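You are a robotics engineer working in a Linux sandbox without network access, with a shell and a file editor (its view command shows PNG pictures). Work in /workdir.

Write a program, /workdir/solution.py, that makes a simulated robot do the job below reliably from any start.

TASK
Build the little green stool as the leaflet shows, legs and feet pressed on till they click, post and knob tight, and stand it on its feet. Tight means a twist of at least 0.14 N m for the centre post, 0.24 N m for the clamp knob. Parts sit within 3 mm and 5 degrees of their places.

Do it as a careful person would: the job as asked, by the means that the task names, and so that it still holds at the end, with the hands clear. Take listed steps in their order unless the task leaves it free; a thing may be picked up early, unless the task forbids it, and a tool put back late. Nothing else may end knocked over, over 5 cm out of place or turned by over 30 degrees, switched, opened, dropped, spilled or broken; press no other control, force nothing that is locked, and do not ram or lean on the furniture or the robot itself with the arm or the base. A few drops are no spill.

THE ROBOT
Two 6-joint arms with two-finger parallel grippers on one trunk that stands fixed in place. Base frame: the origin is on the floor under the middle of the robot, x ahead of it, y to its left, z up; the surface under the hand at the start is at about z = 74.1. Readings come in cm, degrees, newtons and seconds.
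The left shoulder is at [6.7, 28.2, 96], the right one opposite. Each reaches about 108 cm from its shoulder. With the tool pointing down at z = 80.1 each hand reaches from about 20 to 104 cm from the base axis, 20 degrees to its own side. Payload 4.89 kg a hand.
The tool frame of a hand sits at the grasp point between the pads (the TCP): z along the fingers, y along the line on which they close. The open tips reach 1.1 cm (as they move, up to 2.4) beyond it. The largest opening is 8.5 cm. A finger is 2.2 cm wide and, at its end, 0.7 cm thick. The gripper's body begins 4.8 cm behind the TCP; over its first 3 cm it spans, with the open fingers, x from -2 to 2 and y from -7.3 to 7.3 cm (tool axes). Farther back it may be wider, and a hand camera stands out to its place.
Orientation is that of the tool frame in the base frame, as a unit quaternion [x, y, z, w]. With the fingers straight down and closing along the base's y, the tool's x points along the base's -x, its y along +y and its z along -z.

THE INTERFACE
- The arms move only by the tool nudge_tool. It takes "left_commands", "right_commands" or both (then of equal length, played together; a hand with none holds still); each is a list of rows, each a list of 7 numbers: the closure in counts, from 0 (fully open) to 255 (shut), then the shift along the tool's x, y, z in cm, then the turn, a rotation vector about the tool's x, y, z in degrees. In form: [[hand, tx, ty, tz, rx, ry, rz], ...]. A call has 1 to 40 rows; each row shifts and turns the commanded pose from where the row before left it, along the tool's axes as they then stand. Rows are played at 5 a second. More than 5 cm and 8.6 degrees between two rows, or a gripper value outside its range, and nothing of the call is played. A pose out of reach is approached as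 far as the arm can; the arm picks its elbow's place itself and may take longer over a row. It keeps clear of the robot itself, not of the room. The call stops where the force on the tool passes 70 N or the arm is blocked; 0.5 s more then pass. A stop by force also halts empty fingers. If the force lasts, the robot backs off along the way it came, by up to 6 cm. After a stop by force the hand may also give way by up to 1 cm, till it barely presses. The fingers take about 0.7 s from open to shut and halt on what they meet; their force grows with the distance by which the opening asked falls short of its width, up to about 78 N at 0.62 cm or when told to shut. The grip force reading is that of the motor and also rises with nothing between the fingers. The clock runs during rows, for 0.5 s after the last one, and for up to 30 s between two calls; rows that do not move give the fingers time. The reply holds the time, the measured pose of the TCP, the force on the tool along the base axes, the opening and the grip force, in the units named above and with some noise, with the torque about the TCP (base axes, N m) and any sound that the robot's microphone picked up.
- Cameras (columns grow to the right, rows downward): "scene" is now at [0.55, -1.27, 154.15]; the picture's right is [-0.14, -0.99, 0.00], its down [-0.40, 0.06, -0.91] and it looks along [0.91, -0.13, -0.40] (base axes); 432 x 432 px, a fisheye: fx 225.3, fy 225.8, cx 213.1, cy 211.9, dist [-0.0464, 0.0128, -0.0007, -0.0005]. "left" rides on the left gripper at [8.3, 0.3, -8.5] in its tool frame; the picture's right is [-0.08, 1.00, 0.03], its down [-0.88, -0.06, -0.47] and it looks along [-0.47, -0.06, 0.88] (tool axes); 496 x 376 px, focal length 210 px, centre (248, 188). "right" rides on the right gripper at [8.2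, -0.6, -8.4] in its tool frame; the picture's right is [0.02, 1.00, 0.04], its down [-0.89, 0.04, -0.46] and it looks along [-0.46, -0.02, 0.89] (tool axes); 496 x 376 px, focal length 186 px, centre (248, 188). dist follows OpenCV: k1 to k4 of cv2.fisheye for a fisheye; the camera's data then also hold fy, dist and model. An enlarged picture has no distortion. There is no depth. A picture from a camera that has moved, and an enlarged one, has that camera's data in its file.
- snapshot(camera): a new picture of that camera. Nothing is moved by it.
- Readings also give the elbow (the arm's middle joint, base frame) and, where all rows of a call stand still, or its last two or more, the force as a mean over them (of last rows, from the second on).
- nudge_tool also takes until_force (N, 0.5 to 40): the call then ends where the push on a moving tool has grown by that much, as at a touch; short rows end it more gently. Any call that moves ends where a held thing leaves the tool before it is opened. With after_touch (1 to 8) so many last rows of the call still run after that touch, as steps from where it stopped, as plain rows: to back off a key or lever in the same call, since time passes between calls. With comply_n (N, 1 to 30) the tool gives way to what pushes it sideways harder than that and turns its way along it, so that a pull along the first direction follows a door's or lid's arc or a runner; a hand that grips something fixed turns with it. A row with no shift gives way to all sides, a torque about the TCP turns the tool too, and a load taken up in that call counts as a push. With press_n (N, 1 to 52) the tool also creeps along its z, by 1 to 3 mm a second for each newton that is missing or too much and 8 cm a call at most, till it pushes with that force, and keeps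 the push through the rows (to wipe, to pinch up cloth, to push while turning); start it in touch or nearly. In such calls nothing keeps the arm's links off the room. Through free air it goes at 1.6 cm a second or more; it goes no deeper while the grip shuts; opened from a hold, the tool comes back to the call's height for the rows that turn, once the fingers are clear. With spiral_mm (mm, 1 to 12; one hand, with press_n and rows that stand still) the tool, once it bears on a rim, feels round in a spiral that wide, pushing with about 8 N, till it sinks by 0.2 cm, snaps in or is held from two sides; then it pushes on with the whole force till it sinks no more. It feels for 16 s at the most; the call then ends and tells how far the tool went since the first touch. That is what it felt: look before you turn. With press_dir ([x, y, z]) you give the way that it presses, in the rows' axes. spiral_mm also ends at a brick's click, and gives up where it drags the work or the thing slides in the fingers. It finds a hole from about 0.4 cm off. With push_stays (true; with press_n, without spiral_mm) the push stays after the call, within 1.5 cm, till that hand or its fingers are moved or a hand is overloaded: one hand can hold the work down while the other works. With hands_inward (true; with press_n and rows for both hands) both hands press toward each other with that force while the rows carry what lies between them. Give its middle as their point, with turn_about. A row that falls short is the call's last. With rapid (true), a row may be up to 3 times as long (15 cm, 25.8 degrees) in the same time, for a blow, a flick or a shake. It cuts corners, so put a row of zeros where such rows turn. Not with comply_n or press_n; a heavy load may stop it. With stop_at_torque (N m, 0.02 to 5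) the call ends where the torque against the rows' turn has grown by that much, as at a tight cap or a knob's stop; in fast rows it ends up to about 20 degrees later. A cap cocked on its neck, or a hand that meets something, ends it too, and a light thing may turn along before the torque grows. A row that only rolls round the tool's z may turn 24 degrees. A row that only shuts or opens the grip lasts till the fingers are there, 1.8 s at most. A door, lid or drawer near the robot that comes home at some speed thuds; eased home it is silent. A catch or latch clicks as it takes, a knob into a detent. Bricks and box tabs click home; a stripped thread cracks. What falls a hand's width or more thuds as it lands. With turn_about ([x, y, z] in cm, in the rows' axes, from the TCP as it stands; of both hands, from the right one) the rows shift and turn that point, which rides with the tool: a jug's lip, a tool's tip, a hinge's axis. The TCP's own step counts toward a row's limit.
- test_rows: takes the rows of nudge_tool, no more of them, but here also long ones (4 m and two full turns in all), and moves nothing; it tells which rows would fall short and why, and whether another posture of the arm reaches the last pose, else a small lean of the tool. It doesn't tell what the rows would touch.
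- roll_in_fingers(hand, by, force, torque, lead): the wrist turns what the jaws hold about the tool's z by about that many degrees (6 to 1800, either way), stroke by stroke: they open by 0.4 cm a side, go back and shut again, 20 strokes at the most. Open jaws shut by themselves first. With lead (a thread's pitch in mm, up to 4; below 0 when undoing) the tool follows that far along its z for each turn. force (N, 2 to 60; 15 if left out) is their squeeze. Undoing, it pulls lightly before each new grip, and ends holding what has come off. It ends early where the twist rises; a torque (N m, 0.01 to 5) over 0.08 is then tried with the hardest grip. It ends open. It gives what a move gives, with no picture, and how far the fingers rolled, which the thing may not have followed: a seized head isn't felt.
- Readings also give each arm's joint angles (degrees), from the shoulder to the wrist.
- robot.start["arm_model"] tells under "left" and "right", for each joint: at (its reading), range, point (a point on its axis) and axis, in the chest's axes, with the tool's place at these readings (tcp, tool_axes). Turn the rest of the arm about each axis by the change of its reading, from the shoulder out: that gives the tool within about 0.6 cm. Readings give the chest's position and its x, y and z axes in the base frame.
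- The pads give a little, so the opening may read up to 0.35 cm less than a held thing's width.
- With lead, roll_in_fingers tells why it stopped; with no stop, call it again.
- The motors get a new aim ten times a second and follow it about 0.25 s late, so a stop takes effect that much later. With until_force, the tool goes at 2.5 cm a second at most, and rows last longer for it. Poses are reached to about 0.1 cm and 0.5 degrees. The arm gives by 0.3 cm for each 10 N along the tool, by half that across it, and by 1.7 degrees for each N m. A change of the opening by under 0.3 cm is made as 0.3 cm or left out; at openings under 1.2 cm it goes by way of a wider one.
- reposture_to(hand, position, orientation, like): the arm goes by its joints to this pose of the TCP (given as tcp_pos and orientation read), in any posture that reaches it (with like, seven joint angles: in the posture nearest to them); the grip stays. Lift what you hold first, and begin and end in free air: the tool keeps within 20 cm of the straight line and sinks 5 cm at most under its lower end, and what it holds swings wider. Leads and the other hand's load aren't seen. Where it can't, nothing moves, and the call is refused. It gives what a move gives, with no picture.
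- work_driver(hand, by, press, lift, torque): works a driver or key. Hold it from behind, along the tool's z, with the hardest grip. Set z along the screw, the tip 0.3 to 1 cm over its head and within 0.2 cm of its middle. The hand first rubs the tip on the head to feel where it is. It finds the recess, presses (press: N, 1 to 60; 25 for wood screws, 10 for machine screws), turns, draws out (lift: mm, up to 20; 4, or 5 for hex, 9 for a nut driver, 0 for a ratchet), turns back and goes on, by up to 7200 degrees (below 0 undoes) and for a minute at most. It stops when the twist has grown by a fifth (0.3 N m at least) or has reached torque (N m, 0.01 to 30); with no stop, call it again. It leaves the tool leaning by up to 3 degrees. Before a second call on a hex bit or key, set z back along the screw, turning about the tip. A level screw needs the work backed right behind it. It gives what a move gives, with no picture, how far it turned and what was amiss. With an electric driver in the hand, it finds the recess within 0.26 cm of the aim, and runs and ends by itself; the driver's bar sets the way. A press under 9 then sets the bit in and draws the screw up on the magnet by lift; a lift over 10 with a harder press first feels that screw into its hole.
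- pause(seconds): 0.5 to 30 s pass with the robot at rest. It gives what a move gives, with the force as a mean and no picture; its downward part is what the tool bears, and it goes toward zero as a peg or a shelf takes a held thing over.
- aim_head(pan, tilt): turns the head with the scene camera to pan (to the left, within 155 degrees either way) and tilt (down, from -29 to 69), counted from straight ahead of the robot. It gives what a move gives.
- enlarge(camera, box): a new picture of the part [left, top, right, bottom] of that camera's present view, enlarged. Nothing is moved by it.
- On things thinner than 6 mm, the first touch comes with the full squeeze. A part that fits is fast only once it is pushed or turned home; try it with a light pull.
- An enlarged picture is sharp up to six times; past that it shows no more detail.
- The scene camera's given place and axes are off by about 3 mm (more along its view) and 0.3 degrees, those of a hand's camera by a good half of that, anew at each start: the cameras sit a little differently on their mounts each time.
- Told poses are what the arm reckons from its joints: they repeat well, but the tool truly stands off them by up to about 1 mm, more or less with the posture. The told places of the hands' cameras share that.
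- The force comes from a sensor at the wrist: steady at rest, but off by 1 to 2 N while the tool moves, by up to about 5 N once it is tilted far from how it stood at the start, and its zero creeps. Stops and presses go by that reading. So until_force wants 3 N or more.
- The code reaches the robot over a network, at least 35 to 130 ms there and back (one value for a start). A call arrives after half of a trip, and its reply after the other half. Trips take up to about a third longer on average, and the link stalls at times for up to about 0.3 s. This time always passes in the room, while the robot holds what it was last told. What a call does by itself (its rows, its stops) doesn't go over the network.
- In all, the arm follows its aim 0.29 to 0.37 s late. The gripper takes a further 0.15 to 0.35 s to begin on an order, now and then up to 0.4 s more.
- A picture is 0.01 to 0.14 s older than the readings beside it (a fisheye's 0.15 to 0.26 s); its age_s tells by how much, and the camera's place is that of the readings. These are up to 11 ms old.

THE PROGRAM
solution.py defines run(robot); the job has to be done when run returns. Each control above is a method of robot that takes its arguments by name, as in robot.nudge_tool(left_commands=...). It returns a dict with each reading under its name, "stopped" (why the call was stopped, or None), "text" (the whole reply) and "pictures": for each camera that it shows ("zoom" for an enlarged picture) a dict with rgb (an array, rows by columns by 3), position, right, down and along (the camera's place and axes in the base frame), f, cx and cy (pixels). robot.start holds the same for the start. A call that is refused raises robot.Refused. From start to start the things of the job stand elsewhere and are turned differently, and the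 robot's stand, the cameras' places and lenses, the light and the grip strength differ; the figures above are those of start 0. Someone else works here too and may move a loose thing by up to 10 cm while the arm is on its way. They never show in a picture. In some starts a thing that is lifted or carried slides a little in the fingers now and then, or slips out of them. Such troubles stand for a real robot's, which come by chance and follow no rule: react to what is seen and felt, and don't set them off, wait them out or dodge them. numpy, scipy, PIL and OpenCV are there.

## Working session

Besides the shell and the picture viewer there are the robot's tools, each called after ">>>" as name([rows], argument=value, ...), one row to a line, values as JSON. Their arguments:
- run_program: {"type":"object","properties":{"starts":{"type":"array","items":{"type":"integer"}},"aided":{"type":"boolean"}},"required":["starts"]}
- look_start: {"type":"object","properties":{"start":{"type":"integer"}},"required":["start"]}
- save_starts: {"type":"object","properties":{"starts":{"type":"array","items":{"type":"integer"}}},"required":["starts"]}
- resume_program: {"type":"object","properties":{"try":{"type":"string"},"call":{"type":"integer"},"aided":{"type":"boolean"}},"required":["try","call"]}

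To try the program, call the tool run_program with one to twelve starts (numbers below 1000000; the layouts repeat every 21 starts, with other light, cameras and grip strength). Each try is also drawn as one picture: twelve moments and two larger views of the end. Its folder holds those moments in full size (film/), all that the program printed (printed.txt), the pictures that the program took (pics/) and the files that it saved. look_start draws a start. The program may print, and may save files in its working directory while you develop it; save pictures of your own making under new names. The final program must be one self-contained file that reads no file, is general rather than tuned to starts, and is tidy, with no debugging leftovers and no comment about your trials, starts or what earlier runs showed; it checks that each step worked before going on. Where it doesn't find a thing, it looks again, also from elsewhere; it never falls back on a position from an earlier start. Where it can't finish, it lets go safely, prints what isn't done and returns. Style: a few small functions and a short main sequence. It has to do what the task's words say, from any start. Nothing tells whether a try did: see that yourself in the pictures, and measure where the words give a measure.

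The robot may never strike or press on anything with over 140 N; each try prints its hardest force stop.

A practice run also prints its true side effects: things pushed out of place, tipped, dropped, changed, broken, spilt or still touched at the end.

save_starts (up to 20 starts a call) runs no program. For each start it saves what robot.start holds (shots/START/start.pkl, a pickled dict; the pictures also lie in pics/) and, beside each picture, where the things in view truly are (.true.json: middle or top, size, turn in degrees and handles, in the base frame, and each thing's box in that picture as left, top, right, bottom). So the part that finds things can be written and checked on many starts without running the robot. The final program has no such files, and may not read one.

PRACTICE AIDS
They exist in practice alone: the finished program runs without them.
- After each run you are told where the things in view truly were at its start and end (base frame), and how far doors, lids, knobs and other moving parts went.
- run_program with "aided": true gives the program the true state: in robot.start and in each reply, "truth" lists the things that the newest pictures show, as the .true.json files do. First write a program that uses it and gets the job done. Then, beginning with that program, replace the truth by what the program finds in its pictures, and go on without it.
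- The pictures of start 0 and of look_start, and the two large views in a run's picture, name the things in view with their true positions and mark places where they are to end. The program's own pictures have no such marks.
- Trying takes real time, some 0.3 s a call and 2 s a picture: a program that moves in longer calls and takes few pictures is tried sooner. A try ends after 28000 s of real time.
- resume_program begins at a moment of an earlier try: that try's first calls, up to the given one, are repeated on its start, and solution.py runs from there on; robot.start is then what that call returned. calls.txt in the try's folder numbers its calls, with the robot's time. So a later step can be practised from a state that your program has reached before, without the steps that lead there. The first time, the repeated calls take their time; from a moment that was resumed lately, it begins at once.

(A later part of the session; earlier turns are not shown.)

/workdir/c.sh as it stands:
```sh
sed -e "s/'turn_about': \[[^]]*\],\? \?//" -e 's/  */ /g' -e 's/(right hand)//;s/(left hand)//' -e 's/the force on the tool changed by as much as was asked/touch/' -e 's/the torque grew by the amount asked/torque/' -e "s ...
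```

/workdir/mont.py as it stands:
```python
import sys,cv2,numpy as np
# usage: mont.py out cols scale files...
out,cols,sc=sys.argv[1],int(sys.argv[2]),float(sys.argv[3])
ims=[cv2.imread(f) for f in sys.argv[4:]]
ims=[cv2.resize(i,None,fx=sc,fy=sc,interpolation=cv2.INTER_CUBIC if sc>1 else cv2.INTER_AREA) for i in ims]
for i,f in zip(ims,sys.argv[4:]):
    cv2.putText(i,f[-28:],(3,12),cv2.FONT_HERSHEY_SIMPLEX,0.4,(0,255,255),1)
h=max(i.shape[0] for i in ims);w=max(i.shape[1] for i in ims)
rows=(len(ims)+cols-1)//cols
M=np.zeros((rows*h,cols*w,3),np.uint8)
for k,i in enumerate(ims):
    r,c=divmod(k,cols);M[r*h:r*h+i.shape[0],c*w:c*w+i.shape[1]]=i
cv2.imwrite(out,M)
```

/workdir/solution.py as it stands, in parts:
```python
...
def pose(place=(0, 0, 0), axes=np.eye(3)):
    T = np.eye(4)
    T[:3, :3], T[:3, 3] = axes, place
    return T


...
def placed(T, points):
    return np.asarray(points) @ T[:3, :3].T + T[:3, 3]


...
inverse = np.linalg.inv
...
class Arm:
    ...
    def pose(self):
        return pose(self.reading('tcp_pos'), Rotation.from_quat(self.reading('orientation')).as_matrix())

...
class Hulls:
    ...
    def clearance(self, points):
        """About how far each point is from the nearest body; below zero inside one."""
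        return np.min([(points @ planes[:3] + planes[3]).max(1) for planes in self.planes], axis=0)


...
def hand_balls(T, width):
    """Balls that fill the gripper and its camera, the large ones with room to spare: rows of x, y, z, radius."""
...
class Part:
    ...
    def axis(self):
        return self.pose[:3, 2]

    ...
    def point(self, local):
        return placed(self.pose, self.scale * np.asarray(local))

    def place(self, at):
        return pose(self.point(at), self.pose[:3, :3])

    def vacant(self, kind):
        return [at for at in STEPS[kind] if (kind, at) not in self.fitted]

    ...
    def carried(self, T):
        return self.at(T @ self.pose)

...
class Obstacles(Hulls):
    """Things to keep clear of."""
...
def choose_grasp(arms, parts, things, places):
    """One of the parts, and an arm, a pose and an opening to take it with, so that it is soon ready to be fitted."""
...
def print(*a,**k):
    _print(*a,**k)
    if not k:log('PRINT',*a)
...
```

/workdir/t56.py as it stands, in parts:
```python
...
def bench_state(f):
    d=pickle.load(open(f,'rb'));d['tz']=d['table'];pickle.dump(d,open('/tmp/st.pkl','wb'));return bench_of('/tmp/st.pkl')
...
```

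```bash
cd /workdir && cat runs/086_start220/log.txt | sh c.sh 200 | grep -v '^ \(seat\|brace\|leg\|knob\|foot\)' | grep -A9 SEEN | tail -44; python mont.py /tmp/m.png 2 1 runs/086_start220/v0127_seen.jpg runs/086_start220/v0169_seen.jpg runs/086_start220/v0190_seen.jpg runs/086_start220/v0211_seen.jpg
```

```text
--
SEEN post [76.23 0.36 76.87] ax[-0.12 0.99 -0.02] q0.95 q2 0.95 
GRASP left post [76.28 -2.03 78.66] [ 0.12 0.16 -0.98] w4.3 held [ 1.08 -0. 1.62]
 #149 t400 L2 [75.37, -3.19, 86.08] F[0.8, -0.9, 0.3] Mz0.0 op4.32/0 q7=123
 #150 t401 L3 [75.9, -2.58, 82.29] F[0.3, -0.6, 0.5] Mz-0.02 op4.32/0 q7=123
 #151 t404 {until_force: 5} L10 [76.15, -2.14, 79.59] F[0.4, -1.1, 0.9] Mz-0.01 op4.32/0 q7=122 stopped in row 10 : touch
 #152 t405 L4 [76.13, -2.16, 79.78] F[0.7, -0.7, 0.1] Mz-0.03 op4.32/0 q7=122
 #153 t406 L1 [76.16, -2.17, 79.86] F[1.3, -1.2, 1.4] Mz-0.01 op2.86/0 q7=122
 #154 t408 L1 [76.07, -2.16, 79.72] F[0.5, -0.7, 0.7] Mz0.0 op4.35/0 q7=122
 #155 t409 {until_force: 9} L4 [76.21, -2.17, 79.57] F[-0.2, -1.2, 1.6] Mz-0.02 op4.35/0 q7=122 stopped in row 4 : touch
 #156 t411 L7 [75.35, -3.1, 85.95] F[0.9, -1.2, -0.2] Mz-0.02 op4.35/0 q7=123
--
SEEN post [76. 0.4 76.78] ax[-0.12 0.99 -0.01] q0.95 q2 0.94 
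GRASP left post [76.04 -2. 78.55] [ 0.12 0.16 -0.98] w4.3 held [ 1.08 -0. 1.62]
 #170 t466 L2 [75.14, -3.23, 85.9] F[0.9, -0.2, 0.5] Mz-0.01 op4.32/0 q7=124
 #171 t468 L3 [75.55, -2.59, 82.15] F[0.5, -0.5, 0.5] Mz-0.01 op4.32/0 q7=123
 #172 t470 {until_force: 5} L10 [75.85, -2.19, 79.57] F[-0.3, -1.1, 1.8] Mz-0.02 op4.32/0 q7=122 stopped in row 10 : touch
 #173 t472 L4 [75.86, -2.15, 79.74] F[0.8, -1.1, 0.5] Mz0.0 op4.32/0 q7=122
 #174 t473 L1 [75.92, -2.16, 79.82] F[2.4, -0.3, 3.0] Mz-0.02 op2.86/1 q7=122
 #175 t474 L1 [75.91, -2.15, 79.71] F[1.2, -0.3, -0.4] Mz-0.01 op4.35/0 q7=122
 #176 t476 {until_force: 9} L4 [75.9, -2.17, 79.56] F[-0.4, -0.8, 1.5] Mz-0.01 op4.35/0 q7=123 stopped in row 4 : touch
 #177 t478 L7 [75.18, -3.23, 85.85] F[1.6, -0.5, 0.2] Mz-0.01 op4.35/0 q7=123
--
SEEN post [75.86 0.35 76.86] ax[-0.11 0.99 -0.02] q0.95 q2 0.95 
GRASP left post [75.87 -2.03 78.66] [ 0.12 0.15 -0.98] w4.3 held [ 1.08 -0. 1.62]
 #191 t532 L2 [74.95, -3.11, 86.02] F[0.8, -0.1, -0.2] Mz-0.02 op4.32/0 q7=122
 #192 t534 L3 [75.5, -2.59, 82.26] F[0.5, -0.5, -0.1] Mz-0.02 op4.32/0 q7=122
 #193 t536 {until_force: 5} L10 [75.75, -2.25, 79.56] F[0.3, -0.7, 1.4] Mz-0.02 op4.32/0 q7=122 stopped in row 10 : touch
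 #194 t538 L4 [75.74, -2.25, 79.76] F[1.1, -0.5, 0.3] Mz0.0 op4.32/0 q7=122
 #195 t539 L1 [75.75, -2.25, 79.81] F[1.4, 0.0, 1.2] Mz-0.04 op2.86/1 q7=122
 #196 t540 L1 [75.76, -2.25, 79.71] F[0.6, -0.3, 0.1] Mz0.0 op4.35/0 q7=122
 #197 t542 {until_force: 9} L4 [75.78, -2.19, 79.57] F[0.1, -0.6, 2.1] Mz0.01 op4.35/0 q7=122 stopped in row 4 : touch
 #198 t544 L7 [74.89, -3.21, 85.96] F[0.9, -0.1, 0.2] Mz-0.02 op4.35/0 q7=123
--
SEEN post [75.8 0.35 76.85] ax[-0.11 0.99 -0.02] q0.94 q2 0.94 
GRASP left post [75.81 -2.03 78.65] [ 0.12 0.15 -0.98] w4.3 held [ 1.08 -0. 1.62]
 #212 t601 L2 [74.79, -3.16, 86.03] F[0.6, 0.1, 1.1] Mz-0.02 op4.32/0 q7=123
 #213 t602 L3 [75.41, -2.57, 82.28] F[1.2, -0.2, 1.0] Mz-0.01 op4.32/0 q7=122
 #214 t605 {until_force: 5} L10 [75.8, -2.18, 79.57] F[1.1, -0.6, 1.8] Mz-0.02 op4.35/1 q7=121 stopped in row 10 : touch
 #215 t606 L4 [75.73, -2.17, 79.75] F[0.6, -0.3, 0.3] Mz-0.01 op4.32/0 q7=121
 #216 t608 L1 [75.81, -2.19, 79.83] F[2.2, -0.3, 2.9] Mz0.0 op2.86/1 q7=121
 #217 t609 L1 [75.69, -2.19, 79.73] F[0.6, -0.4, 0.0] Mz0.0 op4.35/0 q7=121
 #218 t611 {until_force: 9} L4 [75.77, -2.17, 79.56] F[-0.5, -0.1, 1.8] Mz-0.02 op4.35/0 q7=121 stopped in row 4 : touch
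 #219 t613 L7 [74.87, -3.1, 85.93] F[0.6, -0.2, 0.3] Mz-0.01 op4.35/0 q7=123
```

View /tmp/m.png

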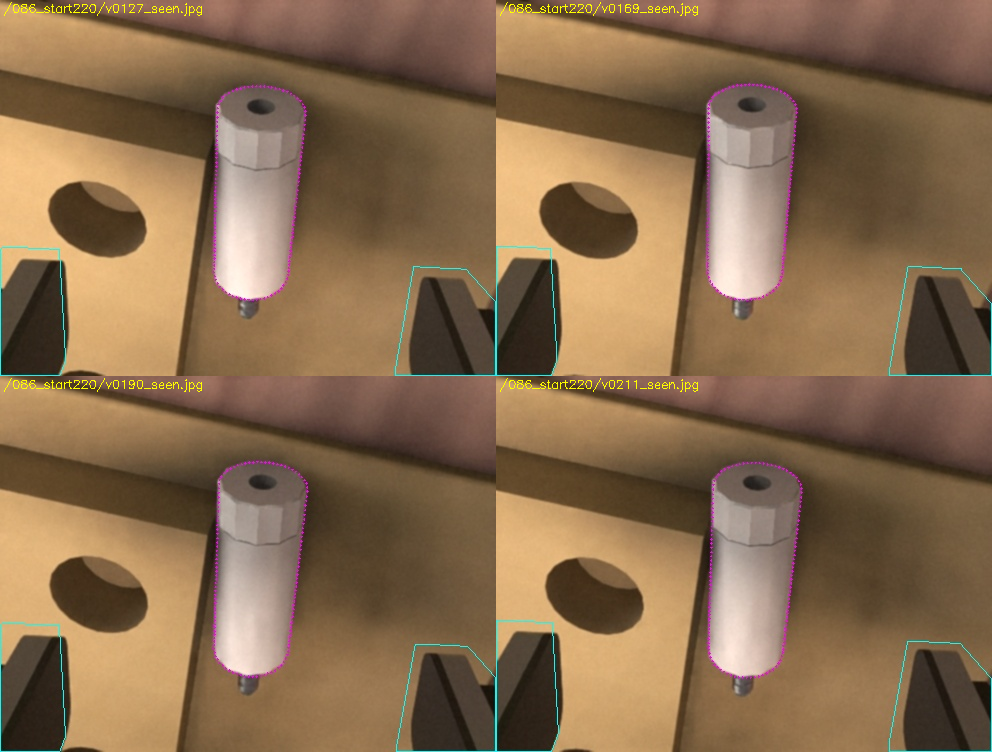

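```bash
cd /workdir && sed -n 1,215p src/60_planning.py
```

```text
# ---------------------------------------------------------------- planning

TIPS = 2.26
# For a grip from above: the heights of the fingertips and of the grip's middle on the part.
GRIP = dict(seat=(2.45, 3.2), brace=(0.2, 0.8), post=(4.2, 5.8), leg=(9.8, 12.0), knob=(0.3, 1.25), foot=(0.35, 1.3))
WIDTH = dict(seat=4.05, brace=3.9, post=2.55, leg=3.0, knob=3.35, foot=3.35)
SLACK = 1.8
SLANT = dict(seat=0, brace=25, post=10, leg=25, knob=10, foot=27)


def cheapest(options, surcharge, wanted):
    """Of options (cost, ...), the one whose cost and surcharge add up to the least."""
    best, least = None, np.inf
    for cost, *option in sorted(options, key=lambda option: option[0]):
        if cost >= least:
            break
        cost += surcharge(*option)
        if cost < least:
            best, least = option, cost
    if best is None:
        raise Failed(f'there is no way to {wanted}')
    return best


class Obstacles(Hulls):
    """Things to keep clear of."""

    def __init__(self, parts):
        super().__init__(body for part in parts for body in part.solids())

    def cost(self, balls):
        margin = (self.clearance(balls[:, :3]) - balls[:, 3]).min()
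        return 5 * max(1 - margin, 0) ** 2 if margin > -0.8 else np.inf

    def arm_cost(self, arm, poses, width):
        """What it costs an arm to pass through these poses: nothing where it has room."""
        if not all(arm.reaches(T, 0.3) for T in poses):
            return np.inf
        rolls = np.array([arm.posture(T)[0][3] for T in poses])
        if np.any(np.abs(np.diff(rolls)) > 120):
            return np.inf
        return np.abs(rolls).max() / 600 + self.cost(np.vstack([arm.balls(T, width) for T in poses]))


def ring_grasps(brace):
    """Ways to take the brace across one of its upper rings, however it is tilted."""
    found = []
    for socket, skew, way in itertools.product(SOCKETS, (0, 35, -35), (Y, -Y)):
        ring, across = brace.point([*socket, 0.7]), brace.pose[:3, :3] @ turn(Z, heading(socket) + skew) @ way
        down = np.cross(across, np.cross(across, Z))
        if ring[2] > brace.middle[2] - 1.5:
            found.append((1 + abs(skew) / 30 + angle(down, -Z) / 20, pose(ring, frame(down, np.cross(across, down))),
                          np.clip(ring[2] - brace.middle[2], 0.5, 1.3)))
    return found


def straight_grasps(part):
    """Ways to take a part from straight above: cost, the grip's middle, how far the tips may go past it."""
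    kind = part.kind
    if not part.upright and kind != 'brace':
        down = np.cross(part.axis, np.cross(part.axis, Z))
        shares = (0.5,) + (0.3, 0.17, 0.4, 0.7, 0.87) * (kind in RODS) + (0.1, 0.04, 0.95) * (kind == 'leg')
        return [(3 * abs(share - 0.3) + 200 * max(abs(share - 0.5) - 0.37, 0) + 0.2 * (way > 0),
                 pose(part.point(share * LENGTH[kind] * Z), frame(down, way * part.axis)), WIDTH[kind] / 2 - 0.25)
                for share in shares for way in (-1, 1)]
    part, (tips, middle) = part if part.axis[2] > 0 else part.reversed(), GRIP[kind]
    spots = [(0, (0, 0), yaw) for yaw in range(0, 360, 180 if kind == 'brace' else 20) if part.upright]
    if kind == 'seat':  # It would swing down between pads that close across the line to its middle.
        spots = [(1 + abs(skew) / 40, at[:2], heading(at) + yaw + skew)
                 for at in part.vacant('leg') for yaw in (90, -90) for skew in (0, 17, -17)]
    found = [(cost, pose(part.point([*spot, middle]), part.pose[:3, :3] @ turn(Z, yaw) @ DOWN), middle - tips)
             for cost, spot, yaw in spots]
    stack = [fitting for fitting in part.fittings() if fitting.kind in ('post', 'brace', 'knob')]
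    found += straight_grasps(stack[-1]) if stack and stack[-1].kind != 'brace' else []
    return found + (ring_grasps(part) if kind == 'brace' else [])


def straddles(kind, lying):
    """Ways to set the open fingers about a part: cost, skew, shift to one side, opening."""
    ways = [(0, 0), (0, 0.55), (0, -0.55)]
    if lying and kind in RODS:
        ways += [(0, 1.2), (0, -1.2)] + [(way * skew, 0) for skew in (14, 29, 42, 52) for way in (1, -1)]
    found = [(abs(skew) / 7 + 2.5 * aside ** 2, skew, aside, min(WIDTH[kind] + SLACK + abs(skew) / 13, OPEN))
             for skew, aside in ways]
    if kind in CAPS + RODS:  # For tight spots: barely open, and also end to end.
        found += [(3 + abs(skew) / 20, skew, 0, (WIDTH if skew < 45 else LENGTH)[kind] + 0.7)
                  for skew in ((0, 20, -20, 75, 90, 105) if lying and kind in CAPS else (0,))]
    return found


def grasps(part):
    """Ways to close on a part, straight or slanted: cost, the tool's pose, the opening."""
    found, straight, lying = [], straight_grasps(part), part.kind != 'brace' and not part.upright
    pitches = (0, 9, -9, 20, -20, 32, -32, 44, -44) + (55, -55) * (lying and part.kind in RODS)
    leans = (0, 8, -8, 16, -16) if lying else (0,)
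    for toll, skew, aside, width in straddles(part.kind, lying):
        # Pads that close askew near a rod's end would squeeze it out.
        span = LENGTH[part.kind] / 2 * part.scale - (skew / 40) ** 2 if part.kind in RODS else np.inf
        spots = [spot for spot in straight if np.linalg.norm(spot[1][:3, 3] - part.middle) < span]
        for pitch, lean in itertools.product(pitches, leans):
            R = turn(Z, skew) @ turn(Y, pitch) @ turn(X, lean)
            dip = np.abs(R[2, :2]) @ (1.1, width / 2 + 0.7)
            found += [(cost + toll + abs(pitch) / 15 + abs(lean) / 8,
                       middle @ pose(axes=R) @ pose([0, aside, (depth - dip) / R[2, 2] - TIPS]), width)
                      for cost, middle, depth in spots if depth - dip > (0.33 if lying else 0.15)]
    return found


def gripped(part, T, askew=0.0):
    """The part in the tool's frame, once the pads have brought it to their middle and left it at most so askew."""
    held = part.carried(inverse(T))
    if part.kind in ('seat', 'brace'):
        return held if held.axis[2] < 0 else held.reversed()
    if abs(held.axis[1]) > 0.8:
        return held.at(pose(held.middle * (1, 0, 1), frame(held.axis * Y, X)) @ pose(-Z * LENGTH[part.kind] / 2))
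    along = (1.5 * Z - held.pose[:3, 3]) @ held.axis
    axis = unit(np.clip(held.axis, (-1, -askew, -1), (1, askew, 1)))
    return held.at(pose((held.pose[:3, 3] + along * held.axis) * (1, 0, 1) - along * axis, frame(axis, Y)))


def fitting_poses(held, place):
    """Poses of the tool that bring what it holds to a place on the seat."""
    return [place @ pose(axes=turn(Z, yaw)) @ inverse(held.pose)
            for yaw in range(0, 360, 180 if held.kind == 'brace' else 15)]


def can_fit(arm, held, places, spare=1.0):
    spare += 0.85 * angle(held.axis, -Z) * (held.kind in ('post', 'knob'))
    centred = held.kind != 'brace' or np.hypot(*held.middle[:2]) < 2
    sunk = held.kind == 'knob' and held.pose[2, 3] < TIPS - 0.35
    return centred and not sunk and angle(held.axis, -Z) < SLANT[held.kind] and any(
        arm.reaches(moved(T, 5 * Z), spare) for place in places for T in fitting_poses(held, place))


def second_grasps(held):
    """Poses, in this tool's frame, in which the other hand can take a post or leg over.

    It takes one held crosswise by its upper end, and one held by its lower end crosswise.
    """
    slant, width, options = angle(held.axis, -Z), WIDTH[held.kind], []
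    if 57 < slant < 125 and held.kind in RODS:
        tips, middle = GRIP[held.kind]
        options = [backed(pose(held.point(middle * Z), frame(-held.axis, Y) @ turn(Y, pitch)), end - middle + TIPS)
                   for pitch in (0, 18, -18) for end in np.linspace(tips, LENGTH[held.kind], 6)[:3]]
    elif slant > 150 and held.kind in RODS:
        across = frame(np.cross(held.axis, Y), held.axis)
        options = [backed(pose(held.point(share * LENGTH[held.kind] * Z), across), 1.2) for share in (0.5, 0.65)]
    own = hand_balls(np.eye(4), 2.0)

    def room(other):
        return (np.linalg.norm(own[:, None, :3] - other[:, :3], axis=2) - own[:, 3:] - other[:, 3]).min()

    return [T for T in options if room(hand_balls(T, width + SLACK)) > 0.25]


def choose_grasp(arms, parts, things, places):
    """One of the parts, and an arm, a pose and an opening to take it with, so that it is soon ready to be fitted."""
    obstacles = {part: Obstacles([thing for thing in things if thing is not part] + part.fittings()) for part in parts}

    def surcharge(part, arm, T, width):
        cost = obstacles[part].arm_cost(arm, [moved(T, 0.9 * Z), backed(T, 4), backed(T, 7.5)], width)
        if cost == np.inf or not places:
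            return cost
        closing = np.arange(min(WIDTH[part.kind], width - 0.7), width, 0.5)
        cost = max(cost, obstacles[part].cost(np.vstack([hand_balls(moved(T, 0.9 * Z), w) for w in closing])))
        held = gripped(part, T)
        if can_fit(arm, held, places):
            return cost + 3 * (not can_fit(arm, held, places, 2.0))
        swung = held.carried(moved(T, Z)).point(np.outer((0, 0.5, 1), Z) * LENGTH[part.kind])
        cost += min(obstacles[part].cost(np.insert(swung, 3, 0.5, axis=1)), 25)
        seconds = second_grasps(held)
        if any(can_fit(arm.other, gripped(held, second), places) for second in seconds):
            return cost + 0.7 + 3 / len(seconds)
        return cost + 6 + angle(held.axis, -Z) / 6 * (part.kind not in RODS)

    present = {arm: arm.pose for arm in arms}
    options = [(cost + np.hypot(*(T[:2, 3] - arm.base[:2])) / 50 + min(np.abs(T - present[arm])[:3, :3].max(), 0.3),
                part, arm, T, width) for part in parts for cost, T, width in grasps(part) for arm in arms]
    return cheapest(options, surcharge, f'take a {parts[0].kind}')


class Landing(Obstacles):
    """The bare part of the table, as a place to set things down on."""

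    SPOTS = GRID[::3, ::3]

    def __init__(self, parts):
        super().__init__(parts)
        table = next(part for part in parts if part.kind == 'table')
        top = np.pad(footprint(table.bodies())[1:-1, 1:-1], 1)
        bare = top * (1 - footprint([body for part in parts if part is not table for body in part.solids()]))
        self.free, self.inland = (CELL * ndimage.distance_transform_edt(area)[::3, ::3] for area in (bare, top))
        self.height = table.middle[2]

    def distance(self, point):
        return np.linalg.norm(self.SPOTS - point[:2], axis=2)

    def put(self, part, spot):
        rise = self.height - np.vstack(part.solids())[:, 2].min()
        return part.carried(pose([*(spot - part.centre[:2]), rise]))

    def places(self, part, toll):
        """Good spots for the part as it is turned, each with its cost; toll is a map of further costs."""
        shape = footprint(part.solids(), part.centre[:2] - 18, (109, 109))
        room = cv2.erode(self.free, np.uint8(shape[::3, ::3]))
        cost = toll + 6 * ramp(room, 6, 0) ** 2 + 0.1 * np.maximum(22 - self.inland, 0) + 1e3 * (room < 1.2)
        chosen = (cost == ndimage.minimum_filter(cost, 3)) | ~(np.indices(cost.shape) % 4).any(0)
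        return [(cost[i, j], self.SPOTS[i, j]) for i, j in np.argwhere((cost < 1e3) & chosen)]


def regrasps(part):
    """Poses to take a part up again in, where few will do: the brace by its middle, a lying cap by its closed end."""
    ways = []
    if part.kind == 'brace':
```

```bash
cd /workdir && cat src/30_shapes.py; grep -n snag src/*.py; cat t56.py
```

```text
# ---------------------------------------------------------------- shapes

def lathe(*profile, at=((0, 0),)):
    """The corners of a convex body: a profile of (radius, height), turned about upright axes."""
    a = np.radians(np.arange(0, 360, 15))
    return np.array([(x + r * c, y + r * s, z) for x, y in at for r, z in profile
                     for c, s in zip(np.cos(a), np.sin(a))])


def box(xs, ys, zs):
    return np.array(list(itertools.product(xs, ys, zs)), float)


BALL = lathe((0.4, -0.95), (0.95, -0.4), (0.95, 0.4), (0.4, 0.95))
CORNERS = np.array([(1, 1), (-1, 1), (-1, -1), (1, -1)])
SOCKETS = CORNERS * (8.5, 6.0)
HOLES = CORNERS * (4.1, 4.8)
RODS, CAPS = ('post', 'leg'), ('knob', 'foot')
# Weights for log red, green and blue; with them a part stands out from wood and card by about 1.
GREEN, ORANGE, WHITE, BLACK, DARK = np.array(
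    [(-2, 2, 0), (2.5, -2.3, -0.2), (-1.6, 0.1, 1.9), (-0.8, -0.7, 0.8), (-0.5, -0.5, -0.3)], 'f4')
TINT = dict(seat=GREEN, post=WHITE, leg=GREEN, brace=WHITE, knob=ORANGE, foot=BLACK, leaflet=WHITE, block=DARK)
SHAPE = dict(
    seat=[lathe((2.38, 1.0), (2.4, 2.2), at=CORNERS * (9.12, 6.62))]
    + [lathe((2.0, 1), (2.0, 3.55), at=[s]) for s in SOCKETS],
    post=[lathe((1.26, 0), (1.26, 6.6))],
    leg=[lathe((1.22, 0.05), (1.5, 0.3), (1.5, 8.1)), lathe((1.15, 8.1), (1.15, 13.92), (0.87, 14.25))],
    brace=[lathe((2.04, 0.6), (2.04, 0.95), at=[s]) for s in SOCKETS] + [lathe((1.7, 0.6), (1.7, 0.95))]
    + [lathe((0.9, 0.6), (0.9, 0.95), at=[s, -s]) for s in SOCKETS[:2]],
    knob=[lathe((1.67, -0.1), (1.67, 1.38), (1.36, 1.7))],
    foot=[lathe((1.68, 0), (1.68, 1.8), (1.34, 2.18))],
    leaflet=[np.array([(0, -21, 0), (0, 21, 0), (15, 21, 25.9), (15, -21, 25.9)])],
    table=[np.array([(0, -62.5, 0), (0, 62.5, 0), (82, 62.5, 0), (82, -62.5, 0)])],
    tray=[np.insert(CORNERS * (13.8, 12.9), 2, 0.6, axis=1)],
    block=[lathe((1.55, 3.1), at=[c]) for c in HOLES])
SEAT_TOP = lathe((1.9, 0), (2.4, 0.6), (2.4, 1.2), at=CORNERS * (9.12, 6.62))
# What a hand has to keep clear of, where that is more than the outline that is seen.
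SOLID = dict(
    SHAPE,
    seat=[lathe((1.9, 0), (2.4, 0.6), at=CORNERS * (9.12, 6.62)), lathe((1.4, 0.6), (1.4, 1.9), (0.4, 3.1))]
    + SHAPE['seat'][1:] + [box(np.multiply(xs, sign), np.multiply(ys, sign), (0.6, 2.2)) for sign in (1, -1)
                           for xs, ys in (((-10, 10), (8.6, 9)), ((11.1, 11.5), (-7.5, 7.5)))],
    brace=[np.vstack([body - 0.6 * Z, body + 0.2 * Z]) for body in SHAPE['brace']],
    post=SHAPE['post'] + [lathe((0.4, 6.6), (0.4, 8.9))],
    leaflet=[np.vstack([SHAPE['leaflet'][0], box((-0.5, 18), (-21, 21), (0,))])],
    table=[box((-25, 90), (-90, 90), (-9, 0))],
    tray=[box((-13.8, 13.8), (-12.9, 12.9), (0, 0.8))] + [box((-3, 12.5), (y - 1, y + 1), (0, 1.4)) for y in (-9, 9)],
    block=[box((-7.2, 7.2), (-8.1, 8.1), (0, 3.1)), box((-17.7, 9.1), (-10.6, 10.6), (0, 0.75)),
           lathe((0.5, 0), (0.5, 2.1), at=[(-13.2, 4.8)])],
    snag=[0.05 * BALL])
LENGTH = dict(dict.fromkeys(SOLID, 0), seat=3.65, post=6.6, leg=14.4, brace=1.15, knob=1.8, foot=2.2, block=3.1)
# The leaflet's steps: where on the seat the lower ends of the parts belong.
STEPS = dict(post=[(0, 0, 1.9)], leg=[(x, y, 0.45) for x, y in SOCKETS], brace=[(0, 0, 8.6)],
             knob=[(0, 0, 9.8)], foot=[(x, y, 13.4) for x, y in SOCKETS])


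class Hulls:
    """Convex bodies, as sets of planes."""

    def __init__(self, bodies):
        self.planes = [np.unique(ConvexHull(body).equations.round(5), axis=0).T for body in bodies]

    def clearance(self, points):
        """About how far each point is from the nearest body; below zero inside one."""
        return np.min([(points @ planes[:3] + planes[3]).max(1) for planes in self.planes], axis=0)


def tip_reach(width):
    return np.interp(width, [0, 3.5, 5.5, 7, OPEN], [2.36, 2.26, 1.96, 1.6, 1.05])


def fingers(width):
    """Convex bodies, in the tool's frame, that cover what a hand's camera sees of its gripper."""
    y, z = width / 2, tip_reach(width)
    tip = box((-1.2, 1.2), (y - 0.05, y + 0.85), (z + 0.05,))
    root = box((-1.4, 1.4), (y - 0.05, y + 1.7), (z - 3.7,))
    joint = box((-1.9, 1.9), (y + 0.1, y + 3.4), (z - 3.7, z - 5.2))
    knuckle = box((-2.1, 2.1), (0.4, 5 + width / 3.5), (-7.2,))
    one = [np.vstack([tip, root]), np.vstack([joint, knuckle])]
    return one + [body * (1, -1, 1) for body in one] + [box((-2, 3.4), (-4, 4), (-7.5, -5.6))]


def hand_balls(T, width):
    """Balls that fill the gripper and its camera, the large ones with room to spare: rows of x, y, z, radius."""
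    y, z = width / 2, tip_reach(width)
    finger = [(x, y + 0.35, z - back, 0.35) for x in (-0.75, 0, 0.75) for back in (0.35, 1.1, 1.9)]
    finger += [(x, y + out, z - back, radius) for x in (-0.7, 0.7)
               for out, back, radius in ((0.6, 2.9, 0.7), (1.1, 4.4, 1.2), (2.2, 5.3, 1.2), (2.0, 7.4, 1.7))]
    finger += [(0, 1.5, -7, 2.2), (0, 4.8, -9, 2.4)]
    body = [(0, 0, -11.5, 4.5), (0, 0, -16, 5), (0, 0, -20, 5), (8.6, 0, -9.3, 3), (5, 0, -12, 3), (-4, 0, -11, 3.2)]
    balls = np.vstack([finger, np.multiply(finger, (1, -1, 1, 1)), body])
    return np.c_[placed(T, balls[:, :3]), balls[:, 3]]

src/30_shapes.py:51:    snag=[0.05 * BALL])
src/70_bench.py:17:        self.seat, self.fixed, self.loose, self.snags = Part('seat', pose(self.centre), 1.0), [], [], []
src/80_steps.py:37:    What still stops them is noted as a snag, and they go back the way they came.
src/80_steps.py:47:        bench.snags += [Part('snag', pose(tip), 1.0) for tip in placed(arm.pose, tips)]
src/80_steps.py:54:    part, arm, T, width = choose_grasp(bench.arms, parts, bench.things + bench.snags, places)
src/80_steps.py:58:        part, arm, T, width = choose_grasp(bench.arms, [part], bench.things + bench.snags, places)
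src/80_steps.py:63:    bench.loose, bench.snags = [other for other in bench.loose if other is not part], []
from t55 import *
def bench_state(f):
    d=pickle.load(open(f,'rb'));d['tz']=d['table'];pickle.dump(d,open('/tmp/st.pkl','wb'));return bench_of('/tmp/st.pkl')
if __name__=='__main__':
  b=bench_state('runs/083_start207/state0277.pkl');leg=[p for p in b.loose if p.kind=='leg'][0];arm=b.rig.left
  places=[b.seat.place(at) for at in b.seat.vacant('leg')]
  for dx in (0,-.7,-1.5,-2.5,1,2):
    l=leg.carried(pose(dx*X));G=[g for g in grasps(l) if arm.reaches(moved(g[1],.9*Z),.3)]
    try:
        p,a,T,w=choose_grasp(b.arms,[l],[t for t in b.things if t is not leg],places);print(dx,len(G),T[:3,3],T[:3,2],w,placed(inverse(l.pose),placed(T,1.5*Z)))
    except Failed as e:print(dx,len(G),e)
```

```bash
cd /workdir && cat t55.py | head -20; cat > t60.py <<'E'
from t56 import *
b=bench_state('runs/086_start220/state0080.pkl')
for p in b.fixed:print(p.kind,p.pose[:3,3].round(2),p.pose[:3,0].round(2),p.scale)
post=[p for p in b.loose if p.kind=='post'][0]
blk=[p for p in b.fixed if p.kind=='block'][0]
print('post in block frame',placed(inverse(blk.pose),post.point(np.outer((0,6.6),Z))))
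places=[b.seat.place(at) for at in b.seat.vacant('post')]
import solution as S
old=S.cheapest
def ch(options,sur,w):
    R=[]
    for cost,*o in sorted(options,key=lambda o:o[0]):
        if cost>40:break
        s=sur(*o)
        if s<1e9:R.append((cost+s,cost,s,o))
    R.sort(key=lambda r:r[0])
    for t,c,s,(p,a,T,w) in R[:25]:
        h=p.carried(inverse(T))
        print('%.1f %.1f %.1f'%(t,c,s),a.name,T[:3,3].round(1),T[:3,2].round(2),round(w,1),'axis',h.axis.round(2),'o',h.pose[:3,3].round(1),'margin %.2f'%(lambda B:(Obstacles([blk]).clearance(B[:,:3])-B[:,3]).min())(hand_balls(T,w)))
    return R[0][3]
S.cheapest=ch
S.choose_grasp(b.arms,[post],b.things,places)
E
time python t60.py
```

```text
# seat shift plans over the cached surveys
from t46 import *
class R:pass
def bench_of(f):
    d=pickle.load(open(f,'rb'));rig=R();rig.left,rig.right=rig.arms=Arm(rig,'left',1),Arm(rig,'right',-1)
    rig.state={a.name+k:v for a in rig.arms for k,v in (('_tcp_pos',a.rest[:3,3]),('_orientation',[0,1,0,0]))}
    b=Bench.__new__(Bench);b.rig,b.arms=rig,rig.arms;b.seat,b.fixed,b.loose,b.table=Part(*d['seat']),[Part(*p) for p in d['fixed']],[Part(*p) for p in d['loose']],d['tz']
    return b
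def one(f):
    b=bench_of(f);rem=lambda s:max(np.hypot(*(s.point(at)-b.rig.right.base)[:2]) for at in s.vacant('foot'))
    out=[]
    for shift in ((0,0,0),(7,0,0)):
        b.seat=b.seat.carried(pose(shift))
        if rem(b.seat)<=86:out.append('-');continue
        try:
            seat,arm,T,_=choose_grasp(b.arms,[b.seat],b.things,());goal=choose_spot(arm,gripped(seat,T),T,b.others)
            out.append('%s %.0f>%.0f tilt%.0f'%(arm.name[0],rem(seat),rem(seat.carried(goal@inverse(T))),angle(T[:3,2],-Z)))
        except Failed as e:out.append('FAIL %.0f %s'%(rem(b.seat),e))
    return f[17:-4],out
if __name__=='__main__':
leaflet [ 98.09 -33.3   74.85] [ 0.99 -0.13  0.  ] 1.0
table [ 56.5  -20.25  74.85] [ 0.99 -0.12  0.  ] 1.0
tray [ 71.45 -55.45  74.85] [ 0.95 -0.31  0.  ] 1.0
block [84.79  7.18 74.88] [1.   0.04 0.  ] 0.9754920416828533
post in block frame [[-7.94 -9.41  1.71]
 [-8.65 -3.01  1.93]]
16.6 4.0 12.7 left [76.9 -1.8 78.4] [ 0.11  0.21 -0.97] 4.3 axis [-0.99  0.02  0.15] o [ 1.1 -0.   1.6] margin -0.87
16.8 4.2 12.7 left [76.9 -1.8 78.4] [ 0.11  0.21 -0.97] 4.3 axis [ 0.99 -0.02  0.15] o [-1.1  0.   1.6] margin -0.87
17.0 6.9 10.0 left [76.5 -0.8 78.4] [ 0.27  0.07 -0.96] 3.2 axis [-1.  0. -0.] o [1.9 0.  1.9] margin -1.04
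17.2 7.1 10.0 left [76.5 -0.8 78.4] [ 0.27  0.07 -0.96] 3.2 axis [ 1. -0. -0.] o [-1.9  0.   1.9] margin -1.04
17.3 7.2 10.1 left [76.4 -0.1 78.5] [ 0.27  0.07 -0.96] 3.2 axis [-1.  0. -0.] o [ 2.6 -0.   1.9] margin -1.06
17.4 4.7 12.7 left [76.3 -1.9 78.3] [ 0.11  0.21 -0.97] 4.3 axis [-0.99  0.02  0.15] o [ 1.1 -0.6  1.6] margin -0.82
17.4 7.3 10.1 left [76.6 -1.6 78.4] [ 0.27  0.07 -0.96] 3.2 axis [-1.  0. -0.] o [1.1 0.  1.9] margin -0.87
17.4 7.7 9.7 left [76.9 -2.2 78.4] [ 0.08  0.39 -0.92] 3.2 axis [-0.94  0.05  0.34] o [ 1.  -0.1  1.5] margin -0.74
17.5 7.5 10.0 left [76.3  0.5 78.5] [ 0.27  0.07 -0.96] 3.2 axis [-1.  0. -0.] o [3.2 0.  1.9] margin -1.07
17.5 7.4 10.1 left [76.4 -0.1 78.5] [ 0.27  0.07 -0.96] 3.2 axis [ 1. -0. -0.] o [-2.6  0.   1.9] margin -1.06
17.6 4.9 12.7 left [76.3 -1.9 78.3] [ 0.11  0.21 -0.97] 4.3 axis [ 0.99 -0.02  0.15] o [-1.1  0.6  1.6] margin -0.82
17.6 7.5 10.1 left [76.6 -1.6 78.4] [ 0.27  0.07 -0.96] 3.2 axis [ 1. -0. -0.] o [-1.1  0.   1.9] margin -0.87
17.6 7.9 9.7 left [76.9 -2.2 78.4] [ 0.08  0.39 -0.92] 3.2 axis [ 0.94 -0.05  0.34] o [-1.   0.1  1.5] margin -0.74
17.7 7.7 10.0 left [76.3  0.5 78.5] [ 0.27  0.07 -0.96] 3.2 axis [ 1. -0. -0.] o [-3.2  0.   1.9] margin -1.07
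17.9 4.3 13.6 left [76.2 -1.1 78.3] [ 0.11  0.21 -0.97] 4.3 axis [-0.99  0.02  0.15] o [ 1.9 -0.6  1.5] margin -1.09
18.0 3.6 14.4 left [76.8 -1.  78.4] [ 0.11  0.21 -0.97] 4.3 axis [-0.99  0.02  0.15] o [ 1.9 -0.   1.5] margin -1.10
18.1 4.5 13.6 left [76.2 -1.1 78.3] [ 0.11  0.21 -0.97] 4.3 axis [ 0.99 -0.02  0.15] o [-1.9  0.6  1.5] margin -1.09
18.2 3.8 14.4 left [76.8 -1.  78.4] [ 0.11  0.21 -0.97] 4.3 axis [ 0.99 -0.02  0.15] o [-1.9  0.   1.5] margin -1.10
18.3 6.0 12.4 left [77.  -1.9 78.4] [ 0.06  0.23 -0.97] 5.4 axis [-0.96 -0.22  0.18] o [1.  0.2 1.7] margin -0.85
18.5 7.5 10.9 left [75.7 -2.  78.2] [ 0.11  0.21 -0.97] 4.3 axis [-0.99  0.02  0.15] o [ 1.1 -1.2  1.6] margin -0.54
18.5 6.1 12.3 left [75.6  0.4 77.9] [-0.01  0.03 -1.  ] 4.3 axis [-1.  0.  0.] o [ 3.2 -1.2  1.2] margin -0.48
18.5 6.2 12.4 left [77.  -1.9 78.4] [ 0.06  0.23 -0.97] 5.4 axis [0.96 0.22 0.18] o [-1.  -0.2  1.7] margin -0.85
18.5 7.7 10.8 left [75.7 -2.  78.2] [ 0.11  0.21 -0.97] 4.3 axis [ 0.99 -0.02  0.15] o [-1.1  1.2  1.6] margin -0.54
18.6 6.3 12.2 left [75.6  0.4 77.9] [-0.01  0.03 -1.  ] 4.3 axis [ 1. -0.  0.] o [-3.2  1.2  1.2] margin -0.48
18.6 5.5 13.1 left [75.8 -0.9 77.9] [-0.01  0.03 -1.  ] 4.3 axis [-1.  0.  0.] o [ 1.9 -1.2  1.2] margin -0.54
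real	0m12.835s
user	0m12.876s
sys	0m0.065s
```

```bash
cd /workdir && sed -n 1,198p src/20_arms.py; grep -n "def go" -A14 src/70_bench.py
```

```text
# ---------------------------------------------------------------- the arms

OPEN = 8.5
STIFFNESS = 19.0
ARM_REACH = 80.5
ROLL_LIMIT = 174.0


class Arm:
    """One arm. The right one is reckoned as the mirror image of the left."""

    def __init__(self, rig, name, side):
        self.rig, self.name, self.side = rig, name, side
        self.mirror = np.diag([1.0, side, 1.0, 1.0])
        self.base = np.array([6.0, 42.0 * side, 96.0])
        self.rest = pose([48, 33 * side, 120], DOWN)
        self.width, self.held, self.zero = OPEN, None, np.zeros(2)

    @property
    def other(self):
        return self.rig.right if self is self.rig.left else self.rig.left

    def reading(self, what):
        return np.array(self.rig.state[f'{self.name}_{what}'])

    @property
    def pose(self):
        return pose(self.reading('tcp_pos'), Rotation.from_quat(self.reading('orientation')).as_matrix())

    def posture(self, T):
        """The swivel and wrist angles for a pose, and the places of the three wrist joints."""
        T = self.mirror @ moved(T, -self.base) @ self.mirror
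        last = T[:3, 3] - 24.2 * T[:3, 2]
        swivel = heading(last) + np.degrees(np.arcsin(13.4 / max(np.hypot(*last[:2]), 13.5)))
        plane = turn(Z, swivel)
        R = plane.T @ T[:3, :3] @ DOWN
        pitch = np.arctan2(R[0, 2], R[2, 2])
        wrist = np.degrees([pitch, -np.arcsin(np.clip(R[1, 2], -1, 1)), np.arctan2(R[1, 0], R[1, 1])])
        middle = last - plane @ [10 * np.cos(pitch), 0, -10 * np.sin(pitch)]
        joints = np.array([middle + 13.4 * plane[:, 1], middle, last])
        return np.array([swivel, *wrist]), joints * [1, self.side, 1] + self.base

    def reaches(self, T, spare=0.0):
        (_, pitch, lean, roll), joints = self.posture(T)
        stretch = np.linalg.norm(joints[0] - self.base)
        return (25 < stretch < ARM_REACH - spare and abs(roll) < ROLL_LIMIT - 2 * spare
                and -70 < lean < 57 and abs(pitch) < 80)

    def balls(self, T, width):
        """Balls that fill the hand, the wrist and the end of the forearm."""
        joints = self.posture(T)[1]
        forearm = joints[0] + np.outer((8, 16, 24), unit(self.base - joints[0]))
        centres = np.vstack([joints, joints[:2].mean(0), forearm])
        return np.vstack([hand_balls(T, width), np.insert(centres, 3, 7, axis=1)])

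    def laden_balls(self, T):
        """The same as the hand is now, with points all over its load."""
        load = self.held.carried(T).solids() if self.held else []
        return np.vstack([self.balls(T, self.width)] + [np.insert(body[::3], 3, 0, axis=1) for body in load])

    def oriented(self, angles):
        swivel, pitch, lean, roll = angles
        R = turn(Z, swivel) @ turn(Y, pitch) @ turn(X, lean) @ turn(Z, roll) @ DOWN
        return self.mirror[:3, :3] @ R @ self.mirror[:3, :3]

    def rolls(self, T, roll):
        """Poses from this one on, in which only the wrist rolls, up to this angle."""
        *others, first = self.posture(T)[0]
        return [pose(T[:3, 3], self.oriented([*others, a]))
                for a in np.linspace(first, roll, int(abs(roll - first) / 22) + 2)]

    def unwound(self, T):
        """The pose, or the same with the fingers swapped, whichever needs less roll of the wrist."""
        return min((T, T @ pose(axes=turn(Z, 180))), key=lambda T: abs(self.posture(T)[0][3]))

    def drawn_in(self, T):
        """The pose, moved toward the shoulder until the arm is long enough."""
        for _ in range(80):
            out = self.posture(T)[1][0] - self.base
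            if np.linalg.norm(out) < ARM_REACH:
                break
            T = moved(T, -0.5 * unit(out * [1, 1, 0]))
        return T

    def way(self, goal, lift, dodge):
        """Poses that lead to the goal without winding up the wrist, each moved by as much as lift and dodge ask."""
        def raised(T):
            return self.drawn_in(moved(T, lift(self, T) * Z))

        start, end = raised(self.pose), raised(goal)
        first, last = self.posture(start)[0], self.posture(end)[0]
        shift = end[:3, 3] - start[:3, 3]
        count = int(max(np.linalg.norm(shift) / 4.4, angle(start[:3, 2], end[:3, 2]) / 5.5)) + 1
        roll = last[3] - first[3] + last[0] - first[0]
        early = np.array([0, 0, 0, roll - np.clip(roll, -5 * count, 5 * count)])
        across = [pose(start[:3, 3] + f * shift, self.oriented((1 - f) * (first + early) + f * last))
                  for f in np.linspace(0, 1, count + 1)[1:]]
        passage = [raised(moved(T, dodge(self, T))) for T in self.rolls(start, first[3] + early[3]) + across]
        return [start, *passage, end, goal]

    def row(self, shift=(0, 0, 0), spin=(0, 0, 0)):
        return [float(v) for v in (np.clip(255 * (1 - self.width / OPEN), 0, 255), *shift, *spin)]

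    def rows(self, poses, step=4.6, start=None):
        rows, A = [], self.pose if start is None else start
        for B in poses:
            shift = B[:3, 3] - A[:3, 3]
            spin = Rotation.from_matrix(A[:3, :3].T @ B[:3, :3]).as_rotvec(degrees=True)
            length, size = np.linalg.norm(shift), np.linalg.norm(spin)
            if length < 1e-4 and np.abs(spin[:2]).max() < 1e-3 and size < 23:
                rows += [self.row(spin=spin * Z)] * int(size > 0.01)
            else:
                count = int(max(length / step, size / 8.2)) + 1
                rows += [self.row(shift / count @ A[:3, :3] @ turn(spin, size * i / count), spin / count)
                         for i in range(count)]
            A = B
        return rows or [self.row()]

    def play(self, rows, **options):
        return self.rig.play({self: rows}, **options)

    def check(self, goal):
        if apart(self.pose, goal) > 1.2 or np.abs(self.pose - goal)[:3, :3].max() > 0.08:
            raise Failed(f'the {self.name} hand did not get to its place')

    def move(self, *poses, step=2.0):
        self.play(self.rows(poses, step) + [self.row()])
        self.check(poses[-1])

    def travel_rows(self, goal, lift, dodge):
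        way = self.way(goal, lift, dodge)
        return self.rows(way[:-1]) + self.rows([goal], 2.0, way[-2]) + [self.row()]

    def feel(self, goal, force=5.0, step=0.3):
        """Goes toward the goal, and tells whether a touch stopped it."""
        return self.play(self.rows([goal], step), until_force=force)

    def grip(self, width=0.0):
        self.width = width
        self.play([self.row()])
        return self.reading('opening')

    @property
    def strain(self):
        """The upward force on the tool, and the twist about the vertical."""
        return np.array([self.reading('contact_force')[2], self.reading('moment')[2]]) - self.zero

    def tare(self):
        self.play([self.row()] * 2)
        self.zero = self.zero + self.strain

    def press(self, force, rows=None, **options):
        """Presses downward, through these rows or standing still."""
        return self.play(rows or [self.row()] * 8, press_n=force, press_dir=(-self.pose[2, :3]).tolist(), **options)

    def rise(self, height):
        self.play([self.row(height * self.pose[2, :3])] + [self.row()] * 3)

    def ease(self):
        self.rise(max(self.strain[0] - 1, 0) / STIFFNESS)

    @property
    def empty(self):
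        return self.reading('opening') < 1 or self.reading('gripper_force') < 3

    def release(self):
        self.held = None
        self.grip(min(self.reading('opening') + 1.8, OPEN))


class Rig:
    """The robot, with its newest readings and a count of the clicks that it heard."""

    def __init__(self, robot):
        self.robot, self.state, self.clicks = robot, dict(robot.start), 0
        self.left, self.right = self.arms = Arm(self, 'left', 1), Arm(self, 'right', -1)

    def call(self, name, **arguments):
        try:
            reply = getattr(self.robot, name)(**arguments)
        except self.robot.Refused as refusal:
            raise Failed(f'{name} was refused: {refusal}') from refusal
        self.state.update(reply)
        self.clicks += sum(line.startswith('heard') and ('snap' in line or 'click' in line)
                           for line in reply['text'].splitlines())
        for arm in self.arms:
            if arm.held and arm.empty:
                kind, arm.held = arm.held.kind, None
                raise Failed(f'the {kind} slipped out of the {arm.name} hand')
        return reply

    def play(self, rows, **options):
        """Plays rows for one arm or both, and tells whether something stopped them."""
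        count = max(map(len, rows.values()))
        rows = {f'{arm.name}_commands': own + [arm.row()] * (count - len(own)) for arm, own in rows.items()}
        return any(self.call('nudge_tool', **{key: own[i:i + 40] for key, own in rows.items()}, **options)['stopped']
                   for i in range(0, count, 40))
58:    def go(self, arm, goal):
59-        """Takes one hand to a pose, with the other out of its way."""
60-        if apart(arm.pose, goal) < 3 and np.abs(arm.pose - goal)[:3, :3].max() < 0.25:
61-            return arm.move(goal)
62-        self.travel({arm.other: arm.other.rest})
63-        self.travel({arm: goal})
64-
65-    def park(self):
66-        self.travel({arm: arm.rest for arm in self.arms})
67-
68-    def overview(self, vantage):
69-        """Views of the whole table, from the head and from both hands."""
70-        (x, y, z), middle = vantage, self.centre[1]
71-        lookouts = {arm: arm.drawn_in(pose([x, middle + y * arm.side, z], frame(0.45 * arm.side * Y - Z, arm.side * Y)))
72-                    for arm in self.arms}
```

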